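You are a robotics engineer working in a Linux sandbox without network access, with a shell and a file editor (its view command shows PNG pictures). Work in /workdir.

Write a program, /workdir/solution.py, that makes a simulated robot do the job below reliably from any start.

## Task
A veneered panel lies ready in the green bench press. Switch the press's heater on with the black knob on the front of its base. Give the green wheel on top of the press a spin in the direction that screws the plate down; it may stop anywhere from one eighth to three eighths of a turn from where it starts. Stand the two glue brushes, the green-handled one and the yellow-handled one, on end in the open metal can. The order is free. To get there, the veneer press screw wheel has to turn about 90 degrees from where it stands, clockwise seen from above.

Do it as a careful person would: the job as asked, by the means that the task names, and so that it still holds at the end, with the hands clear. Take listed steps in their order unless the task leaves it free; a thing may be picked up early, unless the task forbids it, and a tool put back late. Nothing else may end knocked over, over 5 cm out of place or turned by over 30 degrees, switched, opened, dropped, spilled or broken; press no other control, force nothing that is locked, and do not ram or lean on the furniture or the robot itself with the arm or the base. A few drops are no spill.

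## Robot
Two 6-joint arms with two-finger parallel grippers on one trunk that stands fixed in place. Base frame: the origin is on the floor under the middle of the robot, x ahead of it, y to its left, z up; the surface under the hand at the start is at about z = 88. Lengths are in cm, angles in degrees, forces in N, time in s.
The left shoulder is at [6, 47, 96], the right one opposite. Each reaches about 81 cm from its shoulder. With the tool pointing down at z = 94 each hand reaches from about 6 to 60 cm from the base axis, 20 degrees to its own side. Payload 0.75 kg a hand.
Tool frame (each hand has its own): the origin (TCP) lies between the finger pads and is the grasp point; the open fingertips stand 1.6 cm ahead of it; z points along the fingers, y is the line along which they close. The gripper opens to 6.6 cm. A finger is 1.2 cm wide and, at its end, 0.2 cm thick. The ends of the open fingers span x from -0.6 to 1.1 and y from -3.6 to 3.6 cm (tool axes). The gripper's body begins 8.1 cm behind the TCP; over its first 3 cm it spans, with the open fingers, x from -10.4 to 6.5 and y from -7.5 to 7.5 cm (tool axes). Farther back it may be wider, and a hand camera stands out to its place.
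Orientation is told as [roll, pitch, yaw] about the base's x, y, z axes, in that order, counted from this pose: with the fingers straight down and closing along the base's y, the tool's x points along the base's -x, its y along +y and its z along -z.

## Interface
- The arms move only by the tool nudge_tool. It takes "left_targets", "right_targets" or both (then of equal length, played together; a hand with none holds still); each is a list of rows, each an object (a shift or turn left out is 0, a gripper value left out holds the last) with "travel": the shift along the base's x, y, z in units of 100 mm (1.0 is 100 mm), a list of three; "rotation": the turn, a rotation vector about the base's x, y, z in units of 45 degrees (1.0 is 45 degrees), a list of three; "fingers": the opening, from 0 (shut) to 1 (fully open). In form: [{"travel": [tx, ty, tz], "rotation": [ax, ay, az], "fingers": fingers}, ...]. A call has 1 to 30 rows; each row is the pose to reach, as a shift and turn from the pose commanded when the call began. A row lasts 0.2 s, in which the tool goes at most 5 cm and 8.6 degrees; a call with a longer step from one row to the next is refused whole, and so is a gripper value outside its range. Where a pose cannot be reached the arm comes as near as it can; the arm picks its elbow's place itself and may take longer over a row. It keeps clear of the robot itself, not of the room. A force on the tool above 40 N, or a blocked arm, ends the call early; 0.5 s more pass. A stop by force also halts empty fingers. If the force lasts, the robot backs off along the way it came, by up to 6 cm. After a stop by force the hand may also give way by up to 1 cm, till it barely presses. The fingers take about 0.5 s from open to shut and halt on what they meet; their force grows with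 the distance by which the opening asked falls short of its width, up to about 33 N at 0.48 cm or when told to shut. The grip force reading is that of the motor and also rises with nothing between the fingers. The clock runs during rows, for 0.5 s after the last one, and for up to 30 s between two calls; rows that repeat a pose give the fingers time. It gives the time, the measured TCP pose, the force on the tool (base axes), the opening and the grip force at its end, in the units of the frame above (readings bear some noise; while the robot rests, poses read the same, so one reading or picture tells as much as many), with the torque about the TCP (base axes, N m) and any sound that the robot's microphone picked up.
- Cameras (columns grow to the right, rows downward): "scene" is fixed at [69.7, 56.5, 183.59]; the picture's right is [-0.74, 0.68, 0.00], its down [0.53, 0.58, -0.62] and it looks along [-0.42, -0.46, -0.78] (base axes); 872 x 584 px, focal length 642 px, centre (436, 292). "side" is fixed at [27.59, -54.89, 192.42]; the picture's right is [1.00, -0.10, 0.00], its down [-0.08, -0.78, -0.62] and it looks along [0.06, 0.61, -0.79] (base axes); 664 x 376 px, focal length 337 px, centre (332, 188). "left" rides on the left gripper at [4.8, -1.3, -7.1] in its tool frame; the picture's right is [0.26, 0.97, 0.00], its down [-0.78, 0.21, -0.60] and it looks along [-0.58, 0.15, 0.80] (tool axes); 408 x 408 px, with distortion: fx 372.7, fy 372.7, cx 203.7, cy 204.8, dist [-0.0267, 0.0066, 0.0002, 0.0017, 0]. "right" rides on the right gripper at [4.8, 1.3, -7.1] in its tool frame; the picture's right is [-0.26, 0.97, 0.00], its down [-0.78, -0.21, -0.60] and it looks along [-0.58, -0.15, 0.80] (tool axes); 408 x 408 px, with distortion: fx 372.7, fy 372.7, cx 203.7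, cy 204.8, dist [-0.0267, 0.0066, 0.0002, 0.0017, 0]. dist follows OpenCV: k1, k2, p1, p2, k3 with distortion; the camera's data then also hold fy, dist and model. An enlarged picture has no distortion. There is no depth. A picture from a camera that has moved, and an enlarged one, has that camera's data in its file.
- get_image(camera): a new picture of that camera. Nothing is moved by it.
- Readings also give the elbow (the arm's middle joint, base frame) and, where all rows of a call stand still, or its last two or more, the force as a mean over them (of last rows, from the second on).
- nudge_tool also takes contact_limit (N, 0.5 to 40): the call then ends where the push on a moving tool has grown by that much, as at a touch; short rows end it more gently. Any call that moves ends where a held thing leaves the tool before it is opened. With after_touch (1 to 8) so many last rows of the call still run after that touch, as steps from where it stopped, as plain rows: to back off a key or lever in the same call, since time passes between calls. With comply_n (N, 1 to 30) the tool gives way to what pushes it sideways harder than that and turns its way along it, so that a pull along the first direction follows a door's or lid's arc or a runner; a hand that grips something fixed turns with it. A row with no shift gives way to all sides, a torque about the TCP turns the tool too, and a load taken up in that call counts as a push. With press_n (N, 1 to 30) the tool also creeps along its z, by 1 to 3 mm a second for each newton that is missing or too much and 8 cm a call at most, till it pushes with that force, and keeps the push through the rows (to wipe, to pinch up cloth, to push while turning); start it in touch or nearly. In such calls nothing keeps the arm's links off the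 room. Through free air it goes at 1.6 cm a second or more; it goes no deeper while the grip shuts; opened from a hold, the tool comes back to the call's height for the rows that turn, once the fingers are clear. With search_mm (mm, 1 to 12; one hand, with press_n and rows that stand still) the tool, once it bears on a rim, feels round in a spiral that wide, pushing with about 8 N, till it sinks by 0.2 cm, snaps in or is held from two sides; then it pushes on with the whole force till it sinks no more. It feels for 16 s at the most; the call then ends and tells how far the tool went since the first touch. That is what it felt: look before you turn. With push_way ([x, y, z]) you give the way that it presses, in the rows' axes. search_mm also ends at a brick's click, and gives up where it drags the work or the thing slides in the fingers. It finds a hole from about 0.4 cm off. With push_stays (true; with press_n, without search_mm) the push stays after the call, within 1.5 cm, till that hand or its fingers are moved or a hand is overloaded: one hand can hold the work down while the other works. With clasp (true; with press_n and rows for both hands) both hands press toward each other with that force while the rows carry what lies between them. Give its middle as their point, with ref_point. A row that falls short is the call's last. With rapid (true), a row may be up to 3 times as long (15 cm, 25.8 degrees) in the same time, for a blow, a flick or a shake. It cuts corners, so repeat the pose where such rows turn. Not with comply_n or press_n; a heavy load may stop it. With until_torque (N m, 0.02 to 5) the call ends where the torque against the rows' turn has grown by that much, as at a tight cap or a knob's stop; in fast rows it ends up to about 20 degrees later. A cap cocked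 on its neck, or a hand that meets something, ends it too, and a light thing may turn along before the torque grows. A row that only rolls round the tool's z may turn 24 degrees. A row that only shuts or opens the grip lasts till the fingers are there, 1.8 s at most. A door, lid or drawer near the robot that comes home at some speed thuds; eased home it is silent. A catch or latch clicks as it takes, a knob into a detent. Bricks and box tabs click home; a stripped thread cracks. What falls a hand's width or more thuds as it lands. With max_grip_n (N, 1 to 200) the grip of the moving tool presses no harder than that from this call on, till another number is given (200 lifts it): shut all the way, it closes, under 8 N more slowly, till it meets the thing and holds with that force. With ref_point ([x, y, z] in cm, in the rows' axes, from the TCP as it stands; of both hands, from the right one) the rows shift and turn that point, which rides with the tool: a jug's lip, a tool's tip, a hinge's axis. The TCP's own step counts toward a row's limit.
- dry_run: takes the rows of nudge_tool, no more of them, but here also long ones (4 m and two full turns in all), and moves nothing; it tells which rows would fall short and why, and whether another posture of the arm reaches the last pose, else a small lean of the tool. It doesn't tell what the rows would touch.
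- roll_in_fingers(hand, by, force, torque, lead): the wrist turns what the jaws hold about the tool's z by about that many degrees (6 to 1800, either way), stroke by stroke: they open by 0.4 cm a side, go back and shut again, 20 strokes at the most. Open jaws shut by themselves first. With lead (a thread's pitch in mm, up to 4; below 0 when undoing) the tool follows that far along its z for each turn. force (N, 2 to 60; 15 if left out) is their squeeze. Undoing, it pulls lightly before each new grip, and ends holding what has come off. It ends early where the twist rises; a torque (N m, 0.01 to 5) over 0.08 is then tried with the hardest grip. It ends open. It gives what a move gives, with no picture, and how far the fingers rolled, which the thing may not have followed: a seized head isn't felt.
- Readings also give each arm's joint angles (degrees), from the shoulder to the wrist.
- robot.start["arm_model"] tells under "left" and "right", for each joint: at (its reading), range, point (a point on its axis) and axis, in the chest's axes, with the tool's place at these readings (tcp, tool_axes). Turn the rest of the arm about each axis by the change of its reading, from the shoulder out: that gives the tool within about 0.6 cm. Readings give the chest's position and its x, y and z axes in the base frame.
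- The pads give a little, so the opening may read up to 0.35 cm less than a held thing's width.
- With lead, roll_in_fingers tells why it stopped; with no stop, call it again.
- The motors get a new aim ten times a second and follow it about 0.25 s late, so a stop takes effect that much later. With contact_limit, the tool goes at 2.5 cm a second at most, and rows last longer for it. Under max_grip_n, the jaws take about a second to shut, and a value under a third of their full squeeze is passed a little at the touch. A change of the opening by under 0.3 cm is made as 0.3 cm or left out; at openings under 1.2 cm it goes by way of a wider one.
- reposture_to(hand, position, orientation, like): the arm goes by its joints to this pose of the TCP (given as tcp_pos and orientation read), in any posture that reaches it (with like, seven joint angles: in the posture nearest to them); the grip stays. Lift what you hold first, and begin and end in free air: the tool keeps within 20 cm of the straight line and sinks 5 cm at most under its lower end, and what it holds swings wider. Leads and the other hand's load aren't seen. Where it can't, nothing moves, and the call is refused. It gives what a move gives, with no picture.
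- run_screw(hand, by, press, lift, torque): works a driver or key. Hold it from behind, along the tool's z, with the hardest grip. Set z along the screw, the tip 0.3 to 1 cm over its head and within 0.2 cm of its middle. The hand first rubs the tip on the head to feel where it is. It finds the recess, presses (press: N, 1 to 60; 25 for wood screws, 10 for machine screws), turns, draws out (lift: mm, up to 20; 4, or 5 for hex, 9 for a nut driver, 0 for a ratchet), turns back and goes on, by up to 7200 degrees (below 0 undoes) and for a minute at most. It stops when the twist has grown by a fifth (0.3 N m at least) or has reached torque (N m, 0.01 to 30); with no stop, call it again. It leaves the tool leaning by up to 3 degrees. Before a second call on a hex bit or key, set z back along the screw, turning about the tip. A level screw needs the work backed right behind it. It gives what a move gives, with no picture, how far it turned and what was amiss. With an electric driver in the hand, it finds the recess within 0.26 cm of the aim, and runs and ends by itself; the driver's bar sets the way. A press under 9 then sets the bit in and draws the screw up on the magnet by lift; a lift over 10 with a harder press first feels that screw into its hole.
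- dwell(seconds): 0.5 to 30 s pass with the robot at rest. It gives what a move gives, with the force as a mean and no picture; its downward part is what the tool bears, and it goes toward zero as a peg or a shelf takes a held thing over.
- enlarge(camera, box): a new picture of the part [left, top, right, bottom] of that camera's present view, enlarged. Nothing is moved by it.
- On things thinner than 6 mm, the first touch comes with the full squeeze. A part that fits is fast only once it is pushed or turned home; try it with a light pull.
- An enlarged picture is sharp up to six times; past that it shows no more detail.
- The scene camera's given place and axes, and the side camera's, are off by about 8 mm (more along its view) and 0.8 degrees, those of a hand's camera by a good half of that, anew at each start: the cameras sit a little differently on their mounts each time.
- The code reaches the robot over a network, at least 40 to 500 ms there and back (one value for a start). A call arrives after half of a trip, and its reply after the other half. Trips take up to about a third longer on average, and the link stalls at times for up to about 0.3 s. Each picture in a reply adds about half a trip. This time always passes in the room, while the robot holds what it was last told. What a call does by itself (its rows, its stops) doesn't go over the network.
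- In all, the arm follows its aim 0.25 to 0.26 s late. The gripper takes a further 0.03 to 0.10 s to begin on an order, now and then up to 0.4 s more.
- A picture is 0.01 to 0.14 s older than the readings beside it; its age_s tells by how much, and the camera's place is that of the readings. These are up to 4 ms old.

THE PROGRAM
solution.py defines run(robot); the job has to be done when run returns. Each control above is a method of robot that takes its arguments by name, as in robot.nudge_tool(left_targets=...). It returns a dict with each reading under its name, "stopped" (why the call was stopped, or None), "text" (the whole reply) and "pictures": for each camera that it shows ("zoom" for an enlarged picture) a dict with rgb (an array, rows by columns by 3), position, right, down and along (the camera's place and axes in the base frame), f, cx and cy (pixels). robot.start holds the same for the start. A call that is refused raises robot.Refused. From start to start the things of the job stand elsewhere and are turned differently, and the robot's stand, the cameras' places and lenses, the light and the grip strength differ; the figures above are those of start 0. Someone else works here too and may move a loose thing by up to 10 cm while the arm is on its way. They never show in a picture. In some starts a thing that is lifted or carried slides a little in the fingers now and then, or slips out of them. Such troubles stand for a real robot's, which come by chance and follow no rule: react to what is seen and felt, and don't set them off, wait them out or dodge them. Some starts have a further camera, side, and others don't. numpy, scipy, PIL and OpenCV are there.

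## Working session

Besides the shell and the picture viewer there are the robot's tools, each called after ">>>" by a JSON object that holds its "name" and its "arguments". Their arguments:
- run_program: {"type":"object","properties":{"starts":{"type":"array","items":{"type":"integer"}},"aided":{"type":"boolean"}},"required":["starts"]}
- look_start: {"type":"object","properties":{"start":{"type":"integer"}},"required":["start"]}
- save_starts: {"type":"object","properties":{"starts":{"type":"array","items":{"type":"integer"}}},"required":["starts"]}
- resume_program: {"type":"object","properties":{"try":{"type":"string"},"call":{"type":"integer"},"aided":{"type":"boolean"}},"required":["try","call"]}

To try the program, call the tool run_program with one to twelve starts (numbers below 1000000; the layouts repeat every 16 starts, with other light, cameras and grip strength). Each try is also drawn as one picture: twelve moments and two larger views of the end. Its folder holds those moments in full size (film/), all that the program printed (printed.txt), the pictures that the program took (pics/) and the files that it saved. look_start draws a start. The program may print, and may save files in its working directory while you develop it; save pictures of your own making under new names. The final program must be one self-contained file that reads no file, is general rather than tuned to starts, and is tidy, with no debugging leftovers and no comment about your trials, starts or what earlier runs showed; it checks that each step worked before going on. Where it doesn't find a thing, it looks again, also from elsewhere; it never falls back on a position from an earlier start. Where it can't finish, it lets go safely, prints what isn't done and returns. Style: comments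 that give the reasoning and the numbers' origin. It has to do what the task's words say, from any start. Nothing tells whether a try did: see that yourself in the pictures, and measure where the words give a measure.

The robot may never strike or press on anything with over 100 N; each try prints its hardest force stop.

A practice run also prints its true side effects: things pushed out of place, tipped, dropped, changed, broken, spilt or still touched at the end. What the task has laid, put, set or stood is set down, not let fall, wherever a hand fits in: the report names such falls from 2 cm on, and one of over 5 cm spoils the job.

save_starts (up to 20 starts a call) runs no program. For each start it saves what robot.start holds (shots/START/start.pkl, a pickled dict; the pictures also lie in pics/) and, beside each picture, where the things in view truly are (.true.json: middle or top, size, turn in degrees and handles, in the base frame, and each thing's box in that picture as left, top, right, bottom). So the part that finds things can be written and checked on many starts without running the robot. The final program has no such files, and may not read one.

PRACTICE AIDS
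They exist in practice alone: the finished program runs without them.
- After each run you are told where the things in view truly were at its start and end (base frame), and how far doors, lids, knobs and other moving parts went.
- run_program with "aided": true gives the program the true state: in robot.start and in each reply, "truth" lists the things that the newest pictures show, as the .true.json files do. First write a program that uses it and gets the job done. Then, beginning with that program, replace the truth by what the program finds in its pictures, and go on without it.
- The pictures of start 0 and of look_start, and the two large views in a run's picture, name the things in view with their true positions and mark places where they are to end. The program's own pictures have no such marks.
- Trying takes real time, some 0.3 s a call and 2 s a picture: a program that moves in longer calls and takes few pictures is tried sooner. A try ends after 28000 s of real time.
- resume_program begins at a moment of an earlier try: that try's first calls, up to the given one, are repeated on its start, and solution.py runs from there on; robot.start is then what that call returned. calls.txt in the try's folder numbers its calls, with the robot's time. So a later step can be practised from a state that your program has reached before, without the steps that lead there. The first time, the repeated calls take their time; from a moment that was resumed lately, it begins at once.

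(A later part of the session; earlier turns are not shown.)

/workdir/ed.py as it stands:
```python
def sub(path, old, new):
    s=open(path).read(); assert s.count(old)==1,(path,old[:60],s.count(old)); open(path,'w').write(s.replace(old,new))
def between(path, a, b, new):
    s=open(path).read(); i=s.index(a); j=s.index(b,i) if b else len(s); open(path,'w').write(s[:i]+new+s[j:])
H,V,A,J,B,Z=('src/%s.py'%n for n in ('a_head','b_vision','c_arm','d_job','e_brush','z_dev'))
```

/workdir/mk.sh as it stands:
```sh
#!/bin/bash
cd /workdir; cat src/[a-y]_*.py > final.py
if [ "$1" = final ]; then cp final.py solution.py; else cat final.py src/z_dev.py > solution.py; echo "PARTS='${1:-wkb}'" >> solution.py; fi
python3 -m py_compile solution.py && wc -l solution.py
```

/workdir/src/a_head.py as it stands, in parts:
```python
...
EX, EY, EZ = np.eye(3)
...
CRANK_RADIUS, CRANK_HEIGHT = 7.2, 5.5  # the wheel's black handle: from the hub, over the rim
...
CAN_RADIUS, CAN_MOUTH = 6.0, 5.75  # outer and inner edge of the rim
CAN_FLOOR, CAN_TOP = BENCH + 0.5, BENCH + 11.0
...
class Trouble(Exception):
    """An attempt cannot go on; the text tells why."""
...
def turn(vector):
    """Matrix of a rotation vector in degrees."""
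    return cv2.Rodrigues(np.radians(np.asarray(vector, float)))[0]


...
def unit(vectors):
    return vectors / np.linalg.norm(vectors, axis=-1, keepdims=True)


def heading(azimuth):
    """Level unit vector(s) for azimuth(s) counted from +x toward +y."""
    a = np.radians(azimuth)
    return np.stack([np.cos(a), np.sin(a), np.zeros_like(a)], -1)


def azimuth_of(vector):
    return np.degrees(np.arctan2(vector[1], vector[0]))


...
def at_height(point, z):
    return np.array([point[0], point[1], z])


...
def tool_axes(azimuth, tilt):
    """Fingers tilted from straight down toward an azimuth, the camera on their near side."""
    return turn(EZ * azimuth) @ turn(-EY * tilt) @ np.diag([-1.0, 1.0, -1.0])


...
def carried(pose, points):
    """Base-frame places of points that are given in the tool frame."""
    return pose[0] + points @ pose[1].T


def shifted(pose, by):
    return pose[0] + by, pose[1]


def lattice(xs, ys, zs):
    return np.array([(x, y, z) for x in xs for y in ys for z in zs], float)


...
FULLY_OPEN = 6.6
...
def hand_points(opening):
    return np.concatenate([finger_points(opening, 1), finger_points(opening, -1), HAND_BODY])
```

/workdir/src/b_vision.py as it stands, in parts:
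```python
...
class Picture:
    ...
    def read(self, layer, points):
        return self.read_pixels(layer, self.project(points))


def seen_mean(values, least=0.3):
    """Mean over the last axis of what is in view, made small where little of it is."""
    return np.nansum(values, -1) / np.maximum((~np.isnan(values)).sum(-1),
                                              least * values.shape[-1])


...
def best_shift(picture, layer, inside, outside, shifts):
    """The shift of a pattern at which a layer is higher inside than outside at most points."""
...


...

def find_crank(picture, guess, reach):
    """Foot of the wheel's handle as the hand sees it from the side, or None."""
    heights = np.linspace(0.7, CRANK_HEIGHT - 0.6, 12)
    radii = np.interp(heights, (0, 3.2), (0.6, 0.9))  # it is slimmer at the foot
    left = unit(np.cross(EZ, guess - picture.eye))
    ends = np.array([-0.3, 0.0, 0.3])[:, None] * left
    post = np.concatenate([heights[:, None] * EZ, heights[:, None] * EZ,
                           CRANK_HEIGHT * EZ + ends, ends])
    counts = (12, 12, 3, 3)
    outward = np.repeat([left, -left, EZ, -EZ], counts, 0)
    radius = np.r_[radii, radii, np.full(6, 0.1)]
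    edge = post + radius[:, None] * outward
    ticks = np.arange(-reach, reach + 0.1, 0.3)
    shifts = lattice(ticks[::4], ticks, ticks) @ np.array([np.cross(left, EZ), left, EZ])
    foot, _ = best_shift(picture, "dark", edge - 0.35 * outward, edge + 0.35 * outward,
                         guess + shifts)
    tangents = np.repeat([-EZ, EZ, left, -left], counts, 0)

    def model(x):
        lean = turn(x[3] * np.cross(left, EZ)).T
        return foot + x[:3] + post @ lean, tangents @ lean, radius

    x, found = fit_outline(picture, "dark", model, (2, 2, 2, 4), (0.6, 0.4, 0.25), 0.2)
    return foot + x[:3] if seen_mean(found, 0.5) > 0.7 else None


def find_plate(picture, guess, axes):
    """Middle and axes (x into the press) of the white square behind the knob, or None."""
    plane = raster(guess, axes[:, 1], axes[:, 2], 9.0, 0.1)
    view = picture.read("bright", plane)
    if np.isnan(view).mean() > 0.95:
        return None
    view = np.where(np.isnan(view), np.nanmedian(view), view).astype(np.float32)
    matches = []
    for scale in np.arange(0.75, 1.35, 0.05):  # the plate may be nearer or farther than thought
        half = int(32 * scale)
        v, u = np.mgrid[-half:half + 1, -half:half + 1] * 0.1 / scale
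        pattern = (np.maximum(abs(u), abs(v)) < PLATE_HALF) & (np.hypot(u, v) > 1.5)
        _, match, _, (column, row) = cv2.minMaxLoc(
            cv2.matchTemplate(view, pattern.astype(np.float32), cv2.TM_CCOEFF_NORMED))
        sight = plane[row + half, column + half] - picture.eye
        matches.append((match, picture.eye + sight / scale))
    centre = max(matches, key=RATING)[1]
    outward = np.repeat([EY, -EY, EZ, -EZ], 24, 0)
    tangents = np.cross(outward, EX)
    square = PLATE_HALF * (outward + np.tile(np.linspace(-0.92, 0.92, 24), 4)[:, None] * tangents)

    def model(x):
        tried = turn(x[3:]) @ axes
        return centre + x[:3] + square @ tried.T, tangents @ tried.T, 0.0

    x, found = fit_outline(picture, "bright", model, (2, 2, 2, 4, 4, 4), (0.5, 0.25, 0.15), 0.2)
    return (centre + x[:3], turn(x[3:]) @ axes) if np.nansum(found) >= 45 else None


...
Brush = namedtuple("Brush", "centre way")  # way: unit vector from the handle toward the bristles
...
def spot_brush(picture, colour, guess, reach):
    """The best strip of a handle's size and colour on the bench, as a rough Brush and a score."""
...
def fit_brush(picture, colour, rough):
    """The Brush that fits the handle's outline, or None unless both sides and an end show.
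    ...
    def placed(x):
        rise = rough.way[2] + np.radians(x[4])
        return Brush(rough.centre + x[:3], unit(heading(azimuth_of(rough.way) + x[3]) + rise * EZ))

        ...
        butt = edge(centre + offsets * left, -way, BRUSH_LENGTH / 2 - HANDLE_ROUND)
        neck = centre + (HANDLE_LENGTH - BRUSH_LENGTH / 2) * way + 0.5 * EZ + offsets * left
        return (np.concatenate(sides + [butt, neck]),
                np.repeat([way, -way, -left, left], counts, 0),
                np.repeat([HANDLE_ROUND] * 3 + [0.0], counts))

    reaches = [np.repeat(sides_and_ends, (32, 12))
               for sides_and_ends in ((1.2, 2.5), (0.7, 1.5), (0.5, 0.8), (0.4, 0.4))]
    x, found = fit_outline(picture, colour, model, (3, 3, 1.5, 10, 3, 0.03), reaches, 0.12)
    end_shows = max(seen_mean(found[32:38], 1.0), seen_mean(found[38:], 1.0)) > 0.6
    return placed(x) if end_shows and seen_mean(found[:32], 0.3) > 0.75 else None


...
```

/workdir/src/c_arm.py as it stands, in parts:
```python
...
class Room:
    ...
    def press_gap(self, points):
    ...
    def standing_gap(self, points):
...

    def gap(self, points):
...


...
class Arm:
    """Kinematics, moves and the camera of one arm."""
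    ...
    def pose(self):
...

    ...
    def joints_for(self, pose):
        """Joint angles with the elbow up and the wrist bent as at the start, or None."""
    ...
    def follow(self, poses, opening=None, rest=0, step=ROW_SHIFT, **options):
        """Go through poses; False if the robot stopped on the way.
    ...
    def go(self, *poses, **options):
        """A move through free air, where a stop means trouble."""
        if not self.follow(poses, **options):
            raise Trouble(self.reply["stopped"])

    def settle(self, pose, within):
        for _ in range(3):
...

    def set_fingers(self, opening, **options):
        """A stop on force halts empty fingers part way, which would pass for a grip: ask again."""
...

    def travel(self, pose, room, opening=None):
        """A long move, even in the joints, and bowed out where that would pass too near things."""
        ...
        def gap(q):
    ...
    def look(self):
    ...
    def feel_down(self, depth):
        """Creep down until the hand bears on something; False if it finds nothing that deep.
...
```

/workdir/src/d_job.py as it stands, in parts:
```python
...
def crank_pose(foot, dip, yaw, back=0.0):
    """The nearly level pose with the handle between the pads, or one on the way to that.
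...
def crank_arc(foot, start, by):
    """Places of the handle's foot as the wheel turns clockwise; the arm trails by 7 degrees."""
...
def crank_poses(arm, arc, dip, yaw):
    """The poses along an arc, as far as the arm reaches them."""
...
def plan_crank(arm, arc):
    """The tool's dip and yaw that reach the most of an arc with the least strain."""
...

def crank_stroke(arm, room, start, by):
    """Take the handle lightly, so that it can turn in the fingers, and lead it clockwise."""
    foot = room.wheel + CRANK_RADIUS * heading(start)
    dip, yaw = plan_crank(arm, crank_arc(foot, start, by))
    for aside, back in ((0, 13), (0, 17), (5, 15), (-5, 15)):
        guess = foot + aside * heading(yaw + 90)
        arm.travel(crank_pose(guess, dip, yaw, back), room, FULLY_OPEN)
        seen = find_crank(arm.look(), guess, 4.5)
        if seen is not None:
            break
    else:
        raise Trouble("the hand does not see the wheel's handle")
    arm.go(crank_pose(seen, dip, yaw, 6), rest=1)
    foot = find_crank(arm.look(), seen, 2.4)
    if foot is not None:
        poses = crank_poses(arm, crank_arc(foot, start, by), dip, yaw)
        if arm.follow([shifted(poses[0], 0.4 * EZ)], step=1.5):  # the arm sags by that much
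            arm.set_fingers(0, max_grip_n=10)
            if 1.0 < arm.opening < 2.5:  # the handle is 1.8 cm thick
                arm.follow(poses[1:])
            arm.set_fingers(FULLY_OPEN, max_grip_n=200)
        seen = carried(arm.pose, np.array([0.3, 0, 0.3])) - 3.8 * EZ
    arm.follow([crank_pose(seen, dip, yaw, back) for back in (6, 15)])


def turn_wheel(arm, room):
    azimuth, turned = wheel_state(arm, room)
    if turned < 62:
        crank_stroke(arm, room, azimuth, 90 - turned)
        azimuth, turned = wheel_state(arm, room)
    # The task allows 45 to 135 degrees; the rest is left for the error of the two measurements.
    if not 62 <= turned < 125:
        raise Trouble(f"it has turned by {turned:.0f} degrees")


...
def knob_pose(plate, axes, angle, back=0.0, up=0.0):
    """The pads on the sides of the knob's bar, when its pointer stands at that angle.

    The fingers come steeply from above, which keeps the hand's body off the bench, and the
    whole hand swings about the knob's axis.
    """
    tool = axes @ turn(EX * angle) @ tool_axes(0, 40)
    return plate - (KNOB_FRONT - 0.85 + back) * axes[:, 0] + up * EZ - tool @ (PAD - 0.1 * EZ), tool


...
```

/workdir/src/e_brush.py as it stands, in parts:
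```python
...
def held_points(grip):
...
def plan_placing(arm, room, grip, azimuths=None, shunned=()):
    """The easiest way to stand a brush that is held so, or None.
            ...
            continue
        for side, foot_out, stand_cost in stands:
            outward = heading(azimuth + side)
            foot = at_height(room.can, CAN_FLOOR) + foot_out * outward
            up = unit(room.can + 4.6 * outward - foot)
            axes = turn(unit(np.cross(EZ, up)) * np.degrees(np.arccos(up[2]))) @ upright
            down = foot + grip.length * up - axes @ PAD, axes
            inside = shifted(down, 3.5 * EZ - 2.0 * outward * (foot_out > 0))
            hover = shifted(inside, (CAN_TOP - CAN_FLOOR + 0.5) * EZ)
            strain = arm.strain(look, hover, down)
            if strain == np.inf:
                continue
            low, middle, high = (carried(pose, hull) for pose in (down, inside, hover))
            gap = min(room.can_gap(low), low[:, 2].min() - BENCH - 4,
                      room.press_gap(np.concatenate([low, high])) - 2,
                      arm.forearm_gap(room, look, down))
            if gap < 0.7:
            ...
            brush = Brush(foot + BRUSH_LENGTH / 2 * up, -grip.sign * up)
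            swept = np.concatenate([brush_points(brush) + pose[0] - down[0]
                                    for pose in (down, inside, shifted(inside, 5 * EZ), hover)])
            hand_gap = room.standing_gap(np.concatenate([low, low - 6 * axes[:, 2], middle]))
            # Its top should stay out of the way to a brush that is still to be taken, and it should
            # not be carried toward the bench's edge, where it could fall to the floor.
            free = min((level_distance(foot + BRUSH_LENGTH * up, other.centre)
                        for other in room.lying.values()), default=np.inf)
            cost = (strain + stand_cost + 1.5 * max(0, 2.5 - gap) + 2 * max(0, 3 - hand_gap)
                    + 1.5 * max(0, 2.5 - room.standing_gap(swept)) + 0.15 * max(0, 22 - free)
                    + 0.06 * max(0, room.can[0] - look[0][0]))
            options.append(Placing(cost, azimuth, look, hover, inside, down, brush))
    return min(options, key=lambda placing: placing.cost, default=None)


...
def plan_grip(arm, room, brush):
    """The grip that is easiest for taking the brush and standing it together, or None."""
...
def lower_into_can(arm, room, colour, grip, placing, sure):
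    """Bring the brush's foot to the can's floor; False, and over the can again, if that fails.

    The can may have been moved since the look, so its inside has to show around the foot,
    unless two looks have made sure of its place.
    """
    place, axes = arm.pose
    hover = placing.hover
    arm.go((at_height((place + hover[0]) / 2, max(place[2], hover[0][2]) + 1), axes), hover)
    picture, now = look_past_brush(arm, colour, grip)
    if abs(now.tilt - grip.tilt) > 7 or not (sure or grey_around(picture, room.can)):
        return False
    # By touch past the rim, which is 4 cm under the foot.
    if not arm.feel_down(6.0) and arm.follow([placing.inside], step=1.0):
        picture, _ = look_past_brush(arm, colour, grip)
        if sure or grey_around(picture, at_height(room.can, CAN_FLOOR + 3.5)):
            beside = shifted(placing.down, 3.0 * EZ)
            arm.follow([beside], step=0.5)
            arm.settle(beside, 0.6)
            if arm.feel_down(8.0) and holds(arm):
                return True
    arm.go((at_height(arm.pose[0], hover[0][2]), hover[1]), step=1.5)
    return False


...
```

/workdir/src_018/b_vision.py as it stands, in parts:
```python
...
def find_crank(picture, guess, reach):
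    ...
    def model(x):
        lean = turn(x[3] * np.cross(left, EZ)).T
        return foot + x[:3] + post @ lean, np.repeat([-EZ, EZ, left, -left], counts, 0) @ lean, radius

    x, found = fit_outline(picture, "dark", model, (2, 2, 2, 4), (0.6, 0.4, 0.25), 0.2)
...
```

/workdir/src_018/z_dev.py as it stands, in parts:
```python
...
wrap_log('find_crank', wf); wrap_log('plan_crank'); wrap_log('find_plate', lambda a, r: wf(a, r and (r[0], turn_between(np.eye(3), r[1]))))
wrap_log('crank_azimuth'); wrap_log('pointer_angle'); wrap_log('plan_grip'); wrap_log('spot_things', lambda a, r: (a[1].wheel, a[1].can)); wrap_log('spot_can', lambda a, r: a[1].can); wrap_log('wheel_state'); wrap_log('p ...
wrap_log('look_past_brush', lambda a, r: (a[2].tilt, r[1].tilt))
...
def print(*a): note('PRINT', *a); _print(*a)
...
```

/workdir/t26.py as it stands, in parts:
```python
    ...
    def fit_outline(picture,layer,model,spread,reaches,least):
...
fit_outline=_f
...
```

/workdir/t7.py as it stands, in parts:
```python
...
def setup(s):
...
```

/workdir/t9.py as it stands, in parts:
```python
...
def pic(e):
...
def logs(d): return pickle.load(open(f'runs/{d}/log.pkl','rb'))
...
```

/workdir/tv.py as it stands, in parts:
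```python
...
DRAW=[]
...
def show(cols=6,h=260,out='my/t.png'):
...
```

View /workdir/my/t.png

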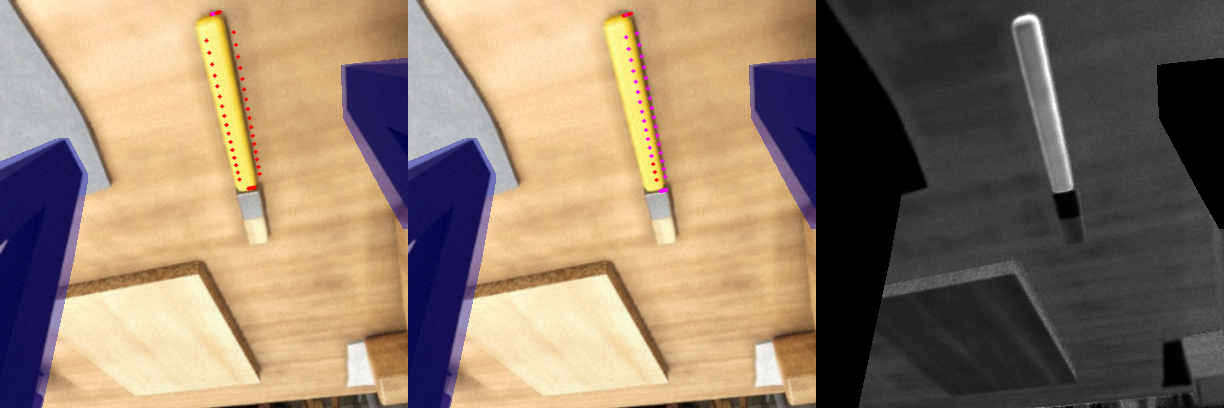

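```bash
cd /workdir && python3 - <<'E'
exec(open('ed.py').read())
# --- brush outline: retry from both sides
sub(V,'''    x, found = fit_outline(picture, colour, model, (3, 3, 1.5, 10, 3, 0.03), reaches, 0.12)
    end_shows = max(seen_mean(found[32:38], 1.0), seen_mean(found[38:], 1.0)) > 0.6
    return placed(x) if end_shows and seen_mean(found[:32], 0.3) > 0.75 else None
''','''    # A shaded flank is richer in colour than the top, and can lure the outline to one side.
    for aside in (0.0, 0.45, -0.45):
        start = rough.centre + aside * np.cross(EZ, rough.way)
        x, found = fit_outline(picture, colour, model, (3, 3, 1.5, 10, 3, 0.03), reaches, 0.12)
        end_shows = max(seen_mean(found[32:38], 1.0), seen_mean(found[38:], 1.0)) > 0.6
        if end_shows and seen_mean(found[:32], 0.3) > 0.75:
            return placed(x)
    return None
''')
sub(V,'return Brush(rough.centre + x[:3], unit(heading(azimuth_of(rough.way) + x[3]) + rise * EZ))','return Brush(start + x[:3], unit(heading(azimuth_of(rough.way) + x[3]) + rise * EZ))')
# --- crank: no use of its foot
between(V,'def find_crank(','def find_plate(','''def find_crank(picture, guess, reach):
    """Foot of the wheel's handle as the hand sees it from the side, or None.

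    Only its flanks and its top are used, since the wheel's rim may hide the foot itself.
    """
    heights = np.linspace(1.5, CRANK_HEIGHT - 0.6, 12)
    radii = np.interp(heights, (0, 3.2), (0.6, 0.9))  # it is slimmer toward the foot
    left = unit(np.cross(EZ, guess - picture.eye))
    top = CRANK_HEIGHT * EZ + np.array([-0.3, 0.0, 0.3])[:, None] * left
    post = np.concatenate([heights[:, None] * EZ, heights[:, None] * EZ, top])
    outward = np.repeat([left, -left, EZ], (12, 12, 3), 0)
    tangents = np.repeat([-EZ, EZ, left], (12, 12, 3), 0)
    radius = np.r_[radii, radii, np.full(3, 0.1)]
    edge = post + radius[:, None] * outward
    ticks = np.arange(-reach, reach + 0.1, 0.3)
    shifts = lattice(ticks[::4], ticks, ticks) @ np.array([np.cross(left, EZ), left, EZ])
    foot, _ = best_shift(picture, "dark", edge - 0.35 * outward, edge + 0.35 * outward,
                         guess + shifts)

    def model(x):
        lean = turn(x[3] * np.cross(left, EZ)).T
        return foot + x[:3] + post @ lean, tangents @ lean, radius

    x, found = fit_outline(picture, "dark", model, (2, 2, 2, 4), (0.6, 0.4, 0.25), 0.2)
    return foot + x[:3] if seen_mean(found, 0.5) > 0.65 and np.nansum(found[24:]) else None


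''')
sub(J,'''    arm.go(crank_pose(seen, dip, yaw, 6), rest=1)
    foot = find_crank(arm.look(), seen, 2.4)
    if foot is not None:
''','''    for up, aside in ((0, 0), (1.2, 0), (1.2, 1.5), (1.2, -1.5)):
        arm.go(crank_pose(seen + up * EZ + aside * heading(yaw + 90), dip, yaw, 6), rest=1)
        foot = find_crank(arm.look(), seen, 2.4)
        if foot is not None:
            break
    if foot is not None:
''')
sub(J,'''    arm.follow([crank_pose(seen, dip, yaw, back) for back in (6, 15)])
''','''    # Upward first, for the roots of the open fingers could catch inside the wheel's rim.
    arm.follow([shifted(arm.pose, 2.8 * EZ - 2.2 * heading(yaw))], step=1.0)
    arm.go(crank_pose(seen + EZ, dip, yaw, 15), step=2.0)
''')
# --- knob: keep off the straight wrist
sub(J,'''    The fingers come steeply from above, which keeps the hand's body off the bench, and the
    whole hand swings about the knob's axis.
    """
    tool = axes @ turn(EX * angle) @ tool_axes(0, 40)
''','''    The fingers come steeply from above, which keeps the hand's body off the bench, and the
    whole hand swings about the knob's axis. Steeper than this, the grip's motor would touch the
    platen; flatter, the wrist would pass through straight, where the arm sticks.
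    """
    tool = axes @ turn(EX * angle) @ tool_axes(0, 36)
''')
# --- a move that falls short is a trouble
sub(A,'''        """A move through free air, where a stop means trouble."""
        if not self.follow(poses, **options):
            raise Trouble(self.reply["stopped"])
''','''        """A move through free air, where a stop means trouble, and so does falling far short."""
        if not self.follow(poses, **options):
            raise Trouble(self.reply["stopped"])
        if np.linalg.norm(self.pose[0] - poses[-1][0]) > 5:  # the soft joints explain up to 4 cm
            raise Trouble("the arm did not get there")
''')
sub(B,'''    place, axes = arm.pose
    hover = placing.hover
    arm.go((at_height((place + hover[0]) / 2, max(place[2], hover[0][2]) + 1), axes), hover)
''','''    hover = placing.hover
    arm.travel(hover, room)
    arm.settle(hover, 2.0)
''')
sub(B,'''            cost = (strain + stand_cost + 1.5 * max(0, 2.5 - gap) + 2 * max(0, 3 - hand_gap)
                    + 1.5 * max(0, 2.5 - room.standing_gap(swept)) + 0.15 * max(0, 22 - free)
                    + 0.06 * max(0, room.can[0] - look[0][0]))
''','''            # The can has to be free to give way a little when the brush meets its rim.
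            play = room.press_gap((room.can + CAN_RADIUS * outward - 8 * EZ)[None])
            cost = (strain + stand_cost + 1.5 * max(0, 2.5 - gap) + 2 * max(0, 3 - hand_gap)
                    + 1.5 * max(0, 2.5 - room.standing_gap(swept)) + 0.15 * max(0, 22 - free)
                    + 0.06 * max(0, room.can[0] - look[0][0]) + max(0, 3 - play))
''')
E
./mk.sh wkb; cat > t27.py <<'E'
exec(open('t9.py').read().split("if __name__")[0])
import glob
for d in sorted(glob.glob('runs/01[89]_*')):
    L=[e for e in logs(d[5:]) if e['by']=='crank_stroke']; o=d[14:].ljust(4)
    w=np.array(L[0]['truth']['veneer press screw wheel']['centre']); true=w+[0.3-7.2,0,0]
    for e in L:
        a=find_crank(pic(e),true+[1,-1,1],3); o+=' N' if a is None else ' %.1f'%(a-true)[0]
    print(o,end=' |')
L={e['n']:e for e in logs('019_start98')}
for n in (86,93):
    p=pic(L[n]); print(fit_brush(p,'yellow',spot_brush(p,'yellow',np.array([53.7,-26.9,88.6]),8)[0]))
E
python3 t27.py; cat t7.py | head -30
```

```text
1594 solution.py
45   N -0.0 |46   1.5 0.3 |67   0.4 -0.2 |68   N 0.4 |72   1.6 0.1 |74   1.4 0.0 |75   0.8 0.3 |76   0.8 0.2 |101  1.5 0.5 |102  0.8 -0.1 |103  1.6 1.4 |105  1.3 0.3 |110  1.1 0.1 |111  N 0.2 |96   0.8 0.1 |97   N 0.6 1.6 3.5 2.2 0.7 1.8 0.7 1.7 3.5 |98   N 0.1 |99   0.9 -0.2 |Brush(centre=array([ 53.44, -26.71,  89.09]), way=array([ 1.  , -0.06,  0.01]))
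Brush(centre=array([ 53.46, -26.74,  89.1 ]), way=array([ 1.  , -0.06,  0.01]))
import pickle,json,glob,time,sys
exec(open('final.py').read()); np.set_printoptions(precision=1,suppress=True,linewidth=200)
def load(s):
    d=pickle.load(open(f'shots/{s}/start.pkl','rb')); T={}
    for f in glob.glob(f'shots/{s}/pics/*.true.json'):
        for t in json.load(open(f))['things']: T[t['name']]=t
    return d,T
def setup(s):
    d,T=load(s)
    class R: start=d
    room=Room(); room.wheel=at_height(T['veneer press screw wheel']['pivot'],WHEEL_Z); room.can=at_height(T['boiler can']['centre'],CAN_TOP)
    for c,n in (('green','glue brush'),('yellow','hide glue brush')): room.lying[c]=Brush(np.array(T[n]['centre']),-heading(T[n]['yaw']))
    return R,room,T
if __name__=='__main__':
  for s in range(16):
    R,room,T=setup(s); arm=Arm(R,'right'); t=time.time(); r2=Room()
    spot_things([Picture(R.start['pictures'][c]) for c in ('scene','side')],r2); o='%2d %s %s %.1fs'%(s,(r2.wheel-room.wheel)[:2],(r2.can-room.can)[:2],time.time()-t)
    for c in ('green','yellow'):
        t=time.time(); b=room.lying.pop(c); g=plan_grip(arm,room,b)
        if g is None: o+=' NONE'; continue
        p=plan_placing(arm,room,g); room.standing[c]=p.brush; vp=arm.view_pose(room.can,room,[overhand_axes(azimuth_of(room.can-arm.shoulder)+20,t) for t in (40,50,60,70)])
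        o+=' | %d %.1f t%d l%d s%.1f place %.1f view %d %.1fs'%(*g,p.cost,np.degrees(np.arccos(-vp[1][2,2])),time.time()-t)
    print(o)
```

```bash
cd /workdir && cat > t28.py <<'E'
exec(open('t9.py').read().split("if __name__")[0])
for d,k in (('018_start45',0),('018_start68',0),('019_start111',0),('019_start97',0),('019_start98',0),('019_start97',3),('019_start97',9),('019_start97',4)):
    e=[e for e in logs(d) if e['by']=='crank_stroke'][k]
    w=np.array(e['truth']['veneer press screw wheel']['centre']); true=w+[0.3-7.2,0,0]
    a=find_crank(pic(e),true+[1,-1,1],3); print(d,k,a if a is None else a-true,fit_outline.last[0],np.nansum(fit_outline.last[1]))
    DRAW[-1]=DRAW[-1][:230,90:320]
show(4,320)
E
python3 t28.py
```

```text
018_start45 0 None [ 0.56 -0.38 -0.05 -1.24] 24.0
018_start68 0 None [ 1.94 -0.82 -0.06 -2.34] 24.0
019_start111 0 None [ 0.92 -0.38 -0.01  0.41] 24.0
019_start97 0 None [ 0.3   0.06 -0.26  0.47] 16.0
019_start98 0 None [ 2.39 -0.82  0.33 -1.7 ] 24.0
019_start97 3 [3.5  0.22 1.13] [ 0.25  0.04 -0.17  3.29] 19.0
019_start97 9 [3.53 0.2  1.2 ] [ 0.28  0.01 -0.1   3.64] 22.0
019_start97 4 [ 2.17 -0.52 -0.7 ] [-2.06  0.34  0.4  -0.46] 24.0
```

View /workdir/my/t.png

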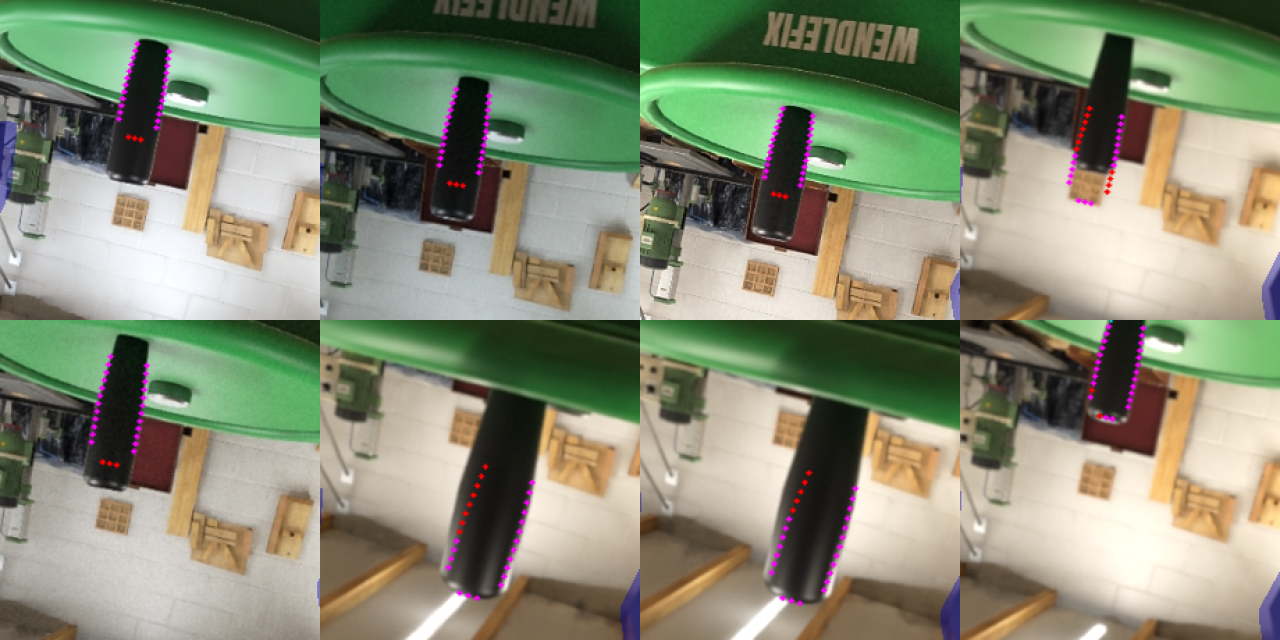

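```bash
cd /workdir && python3 - <<'E'
exec(open('ed.py').read())
old=open('src_018/b_vision.py').read(); old=old[old.index('def find_crank('):old.index('def find_plate(')]
between(V,'def find_crank(','def find_plate(',old)
sub(V,'''    foot, _ = best_shift(picture, "dark", edge - 0.35 * outward, edge + 0.35 * outward, guess + shifts)
''','''    foot, _ = best_shift(picture, "dark", edge - 0.35 * outward, edge + 0.35 * outward,
                         guess + shifts)
    tangents = np.repeat([-EZ, EZ, left, -left], counts, 0)
''')
sub(V,'''        return foot + x[:3] + post @ lean, np.repeat([-EZ, EZ, left, -left], counts, 0) @ lean, radius
''','''        return foot + x[:3] + post @ lean, tangents @ lean, radius
''')
between(J,'def crank_stroke(','def turn_wheel(','''def approach_crank(arm, room, expected, dip, yaw):
    """Find the handle from afar, from several places if need be, and come near. Gives its foot."""
    for aside, back in ((0, 13), (0, 17), (5, 15), (-5, 15)):
        guess = expected + aside * heading(yaw + 90)
        arm.travel(crank_pose(guess, dip, yaw, back), room, FULLY_OPEN)
        far = find_crank(arm.look(), guess, 4.5)
        if far is not None:
            break
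    else:
        raise Trouble("the hand does not see the wheel's handle")
    far = far - 0.6 * heading(yaw) + 0.3 * EZ  # from afar, blur makes it seem smaller and farther
    arm.go(crank_pose(far, dip, yaw, 5.5), rest=1)
    # Here the hand's error is nearly that of the grip, but the rim may hide the handle's foot.
    near = find_crank(arm.look(), far, 2.4)
    return near if near is not None and abs((near - far) @ heading(yaw)) < 1.2 else far


def crank_stroke(arm, room, start, by):
    """Take the handle lightly, so that it can turn in the fingers, and lead it clockwise."""
    expected = room.wheel + CRANK_RADIUS * heading(start)
    dip, yaw = plan_crank(arm, crank_arc(expected, start, by))
    foot = approach_crank(arm, room, expected, dip, yaw)
    poses = crank_poses(arm, crank_arc(foot, start, by), dip, yaw)
    if arm.follow([shifted(poses[0], 0.4 * EZ)], step=1.5):  # the arm sags by that much
        arm.set_fingers(0, max_grip_n=10)
        if 1.0 < arm.opening < 2.5:  # the handle is 1.8 cm thick
            arm.follow(poses[1:])
        arm.set_fingers(FULLY_OPEN, max_grip_n=200)
    # Upward first, for the roots of the open fingers could catch inside the wheel's rim.
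    arm.follow([shifted(arm.pose, 2.8 * EZ - 2.2 * heading(yaw))], step=1.0)
    arm.go(crank_pose(arm.pose[0] - 4 * EZ, dip, yaw, 12), step=2.0)


''')
E
./mk.sh wkb; awk 'length>100 {print FILENAME":"FNR": "length}' src/[a-e]*.py
cat > t29.py <<'E'
# look -> hover by travel: does the path keep clear, on all layouts?
exec(open('t7.py').read().split("if __name__")[0])
for s in range(16):
    R,room,T=setup(s); arm=Arm(R,'right'); o='%2d'%s
    for c in ('green','yellow'):
        b=room.lying.pop(c); g=plan_grip(arm,room,b); p=plan_placing(arm,room,g)
        arm.load=held_points(g); q=arm.joints_for(p.look); got=[]
        class Fake(Arm):
            joints=q; pose=p.look
            def go(s,*poses,**k): got.extend(poses)
        arm.__class__=Fake; arm.travel(p.hover,room); arm.__class__=Arm
        gaps=[room.gap(carried(x,np.concatenate([hand_points(2.0),arm.load]))) for x in got]
        o+=' | n%d gap %.1f (%.1f %.1f) dz %.1f'%(len(got),min(gaps),gaps[0],gaps[-1],max(x[0][2] for x in got)-p.hover[0][2])
        room.standing[c]=p.brush
    print(o)
E
python3 t29.py
```

```text
1596 solution.py
 0 | n5 gap 3.1 (7.7 3.1) dz 0.1 | n7 gap 3.2 (10.3 3.2) dz 1.2
 1 | n5 gap 3.1 (8.0 3.1) dz 0.6 | n6 gap 3.0 (10.3 3.2) dz 1.4
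 2 | n5 gap 3.2 (9.5 3.2) dz 0.5 | n7 gap 2.9 (9.8 3.2) dz 1.4
 3 | n5 gap 3.1 (7.8 3.1) dz 0.1 | n6 gap 3.2 (10.3 3.2) dz 0.7
 4 | n7 gap 3.2 (12.3 3.2) dz 0.6 | n5 gap 3.0 (7.7 3.1) dz 0.0
 5 | n5 gap 3.1 (7.9 3.1) dz 0.3 | n7 gap 2.9 (9.8 3.2) dz 1.3
 6 | n6 gap 3.2 (10.3 3.2) dz 1.1 | n5 gap 3.1 (7.7 3.1) dz 0.1
 7 | n5 gap 3.1 (7.7 3.1) dz 0.1 | n7 gap 3.1 (9.5 3.2) dz 1.1
 8 | n5 gap 3.0 (7.7 3.1) dz 0.0 | n6 gap 3.2 (10.3 3.2) dz 0.7
 9 | n5 gap 3.2 (9.4 3.2) dz 0.3 | n7 gap 3.1 (8.7 3.1) dz 1.2
10 | n5 gap 3.1 (7.8 3.1) dz 0.2 | n6 gap 3.1 (10.3 3.2) dz 1.4
11 | n5 gap 3.1 (8.0 3.1) dz 0.6 | n6 gap 3.1 (10.3 3.2) dz 1.5
12 | n7 gap 3.2 (10.3 3.2) dz 0.7 | n5 gap 3.0 (7.7 3.1) dz 0.0
13 | n5 gap 3.1 (7.7 3.1) dz 0.1 | n7 gap 3.1 (9.5 3.2) dz 1.1
14 | n5 gap 3.1 (7.8 3.1) dz 0.2 | n6 gap 3.1 (10.3 3.2) dz 1.4
15 | n5 gap 3.0 (7.7 3.1) dz 0.0 | n6 gap 3.2 (10.2 3.2) dz 0.6
```

```bash
cd /workdir && python3 - <<'E'
exec(open('ed.py').read())
sub(B,'hover = shifted(inside, (CAN_TOP - CAN_FLOOR + 0.5) * EZ)','hover = shifted(inside, (CAN_TOP - CAN_FLOOR + 1.3) * EZ)')
sub(B,'''    # By touch past the rim, which is 4 cm under the foot.
    if not arm.feel_down(6.0)''','''    # By touch past the rim, which is about 5 cm under the foot.
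    if not arm.feel_down(arm.pose[0][2] - hover[0][2] + 6.8)''')
E
./mk.sh wkb; awk 'length>100 {print FILENAME":"FNR": "length}' src/[a-e]*.py; time python3 t18.py
```

```text
1596 solution.py
src/e_brush.py:312: 104
 0/0 | r -1 14.5 t30 l0 s1.1 place 1.4 az105 side90 1s | r -1 14.5 t20 l0 s0.9 place 1.0 az90 side-90 1s
 4/0 | r 1 14.5 t10 l-10 s0.0 place 0.9 az113 side-45 1s | r 1 16.5 t30 l0 s1.1 place 0.6 az113 side90 1s
 8/0 | r 1 16.5 t30 l10 s1.1 place 0.8 az101 side90 1s | r 1 14.5 t20 l-10 s0.9 place 0.8 az101 side-90 1s
12/0 | r 1 14.5 t20 l-10 s0.9 place 1.3 az108 side-90 1s | r 1 16.5 t30 l0 s1.1 place 0.7 az108 side90 1s
real	2m12.304s
user	4m15.214s
sys	0m2.981s
```

```bash
cd /workdir && python3 - <<'E'
exec(open('ed.py').read())
sub(B,'''    # By touch past the rim, which is about 5 cm under the foot.
    if not arm.feel_down(arm.pose[0][2] - hover[0][2] + 6.8) and arm.follow([placing.inside], step=1.0):
''','''    # By touch, until the foot is 2 cm or more under the rim.
    on_rim = arm.feel_down(arm.pose[0][2] - hover[0][2] + 6.8)
    if not on_rim and arm.follow([placing.inside], step=1.0):
''')
E
./mk.sh wkb; awk 'length>100 {print FILENAME":"FNR": "length}' src/[a-e]*.py; sed -i "s/wrap_log('crank_azimuth');/wrap_log('crank_azimuth'); wrap_log('approach_crank');/" src/z_dev.py; ./mk.sh wkb
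```

```text
1597 solution.py
1597 solution.py
```

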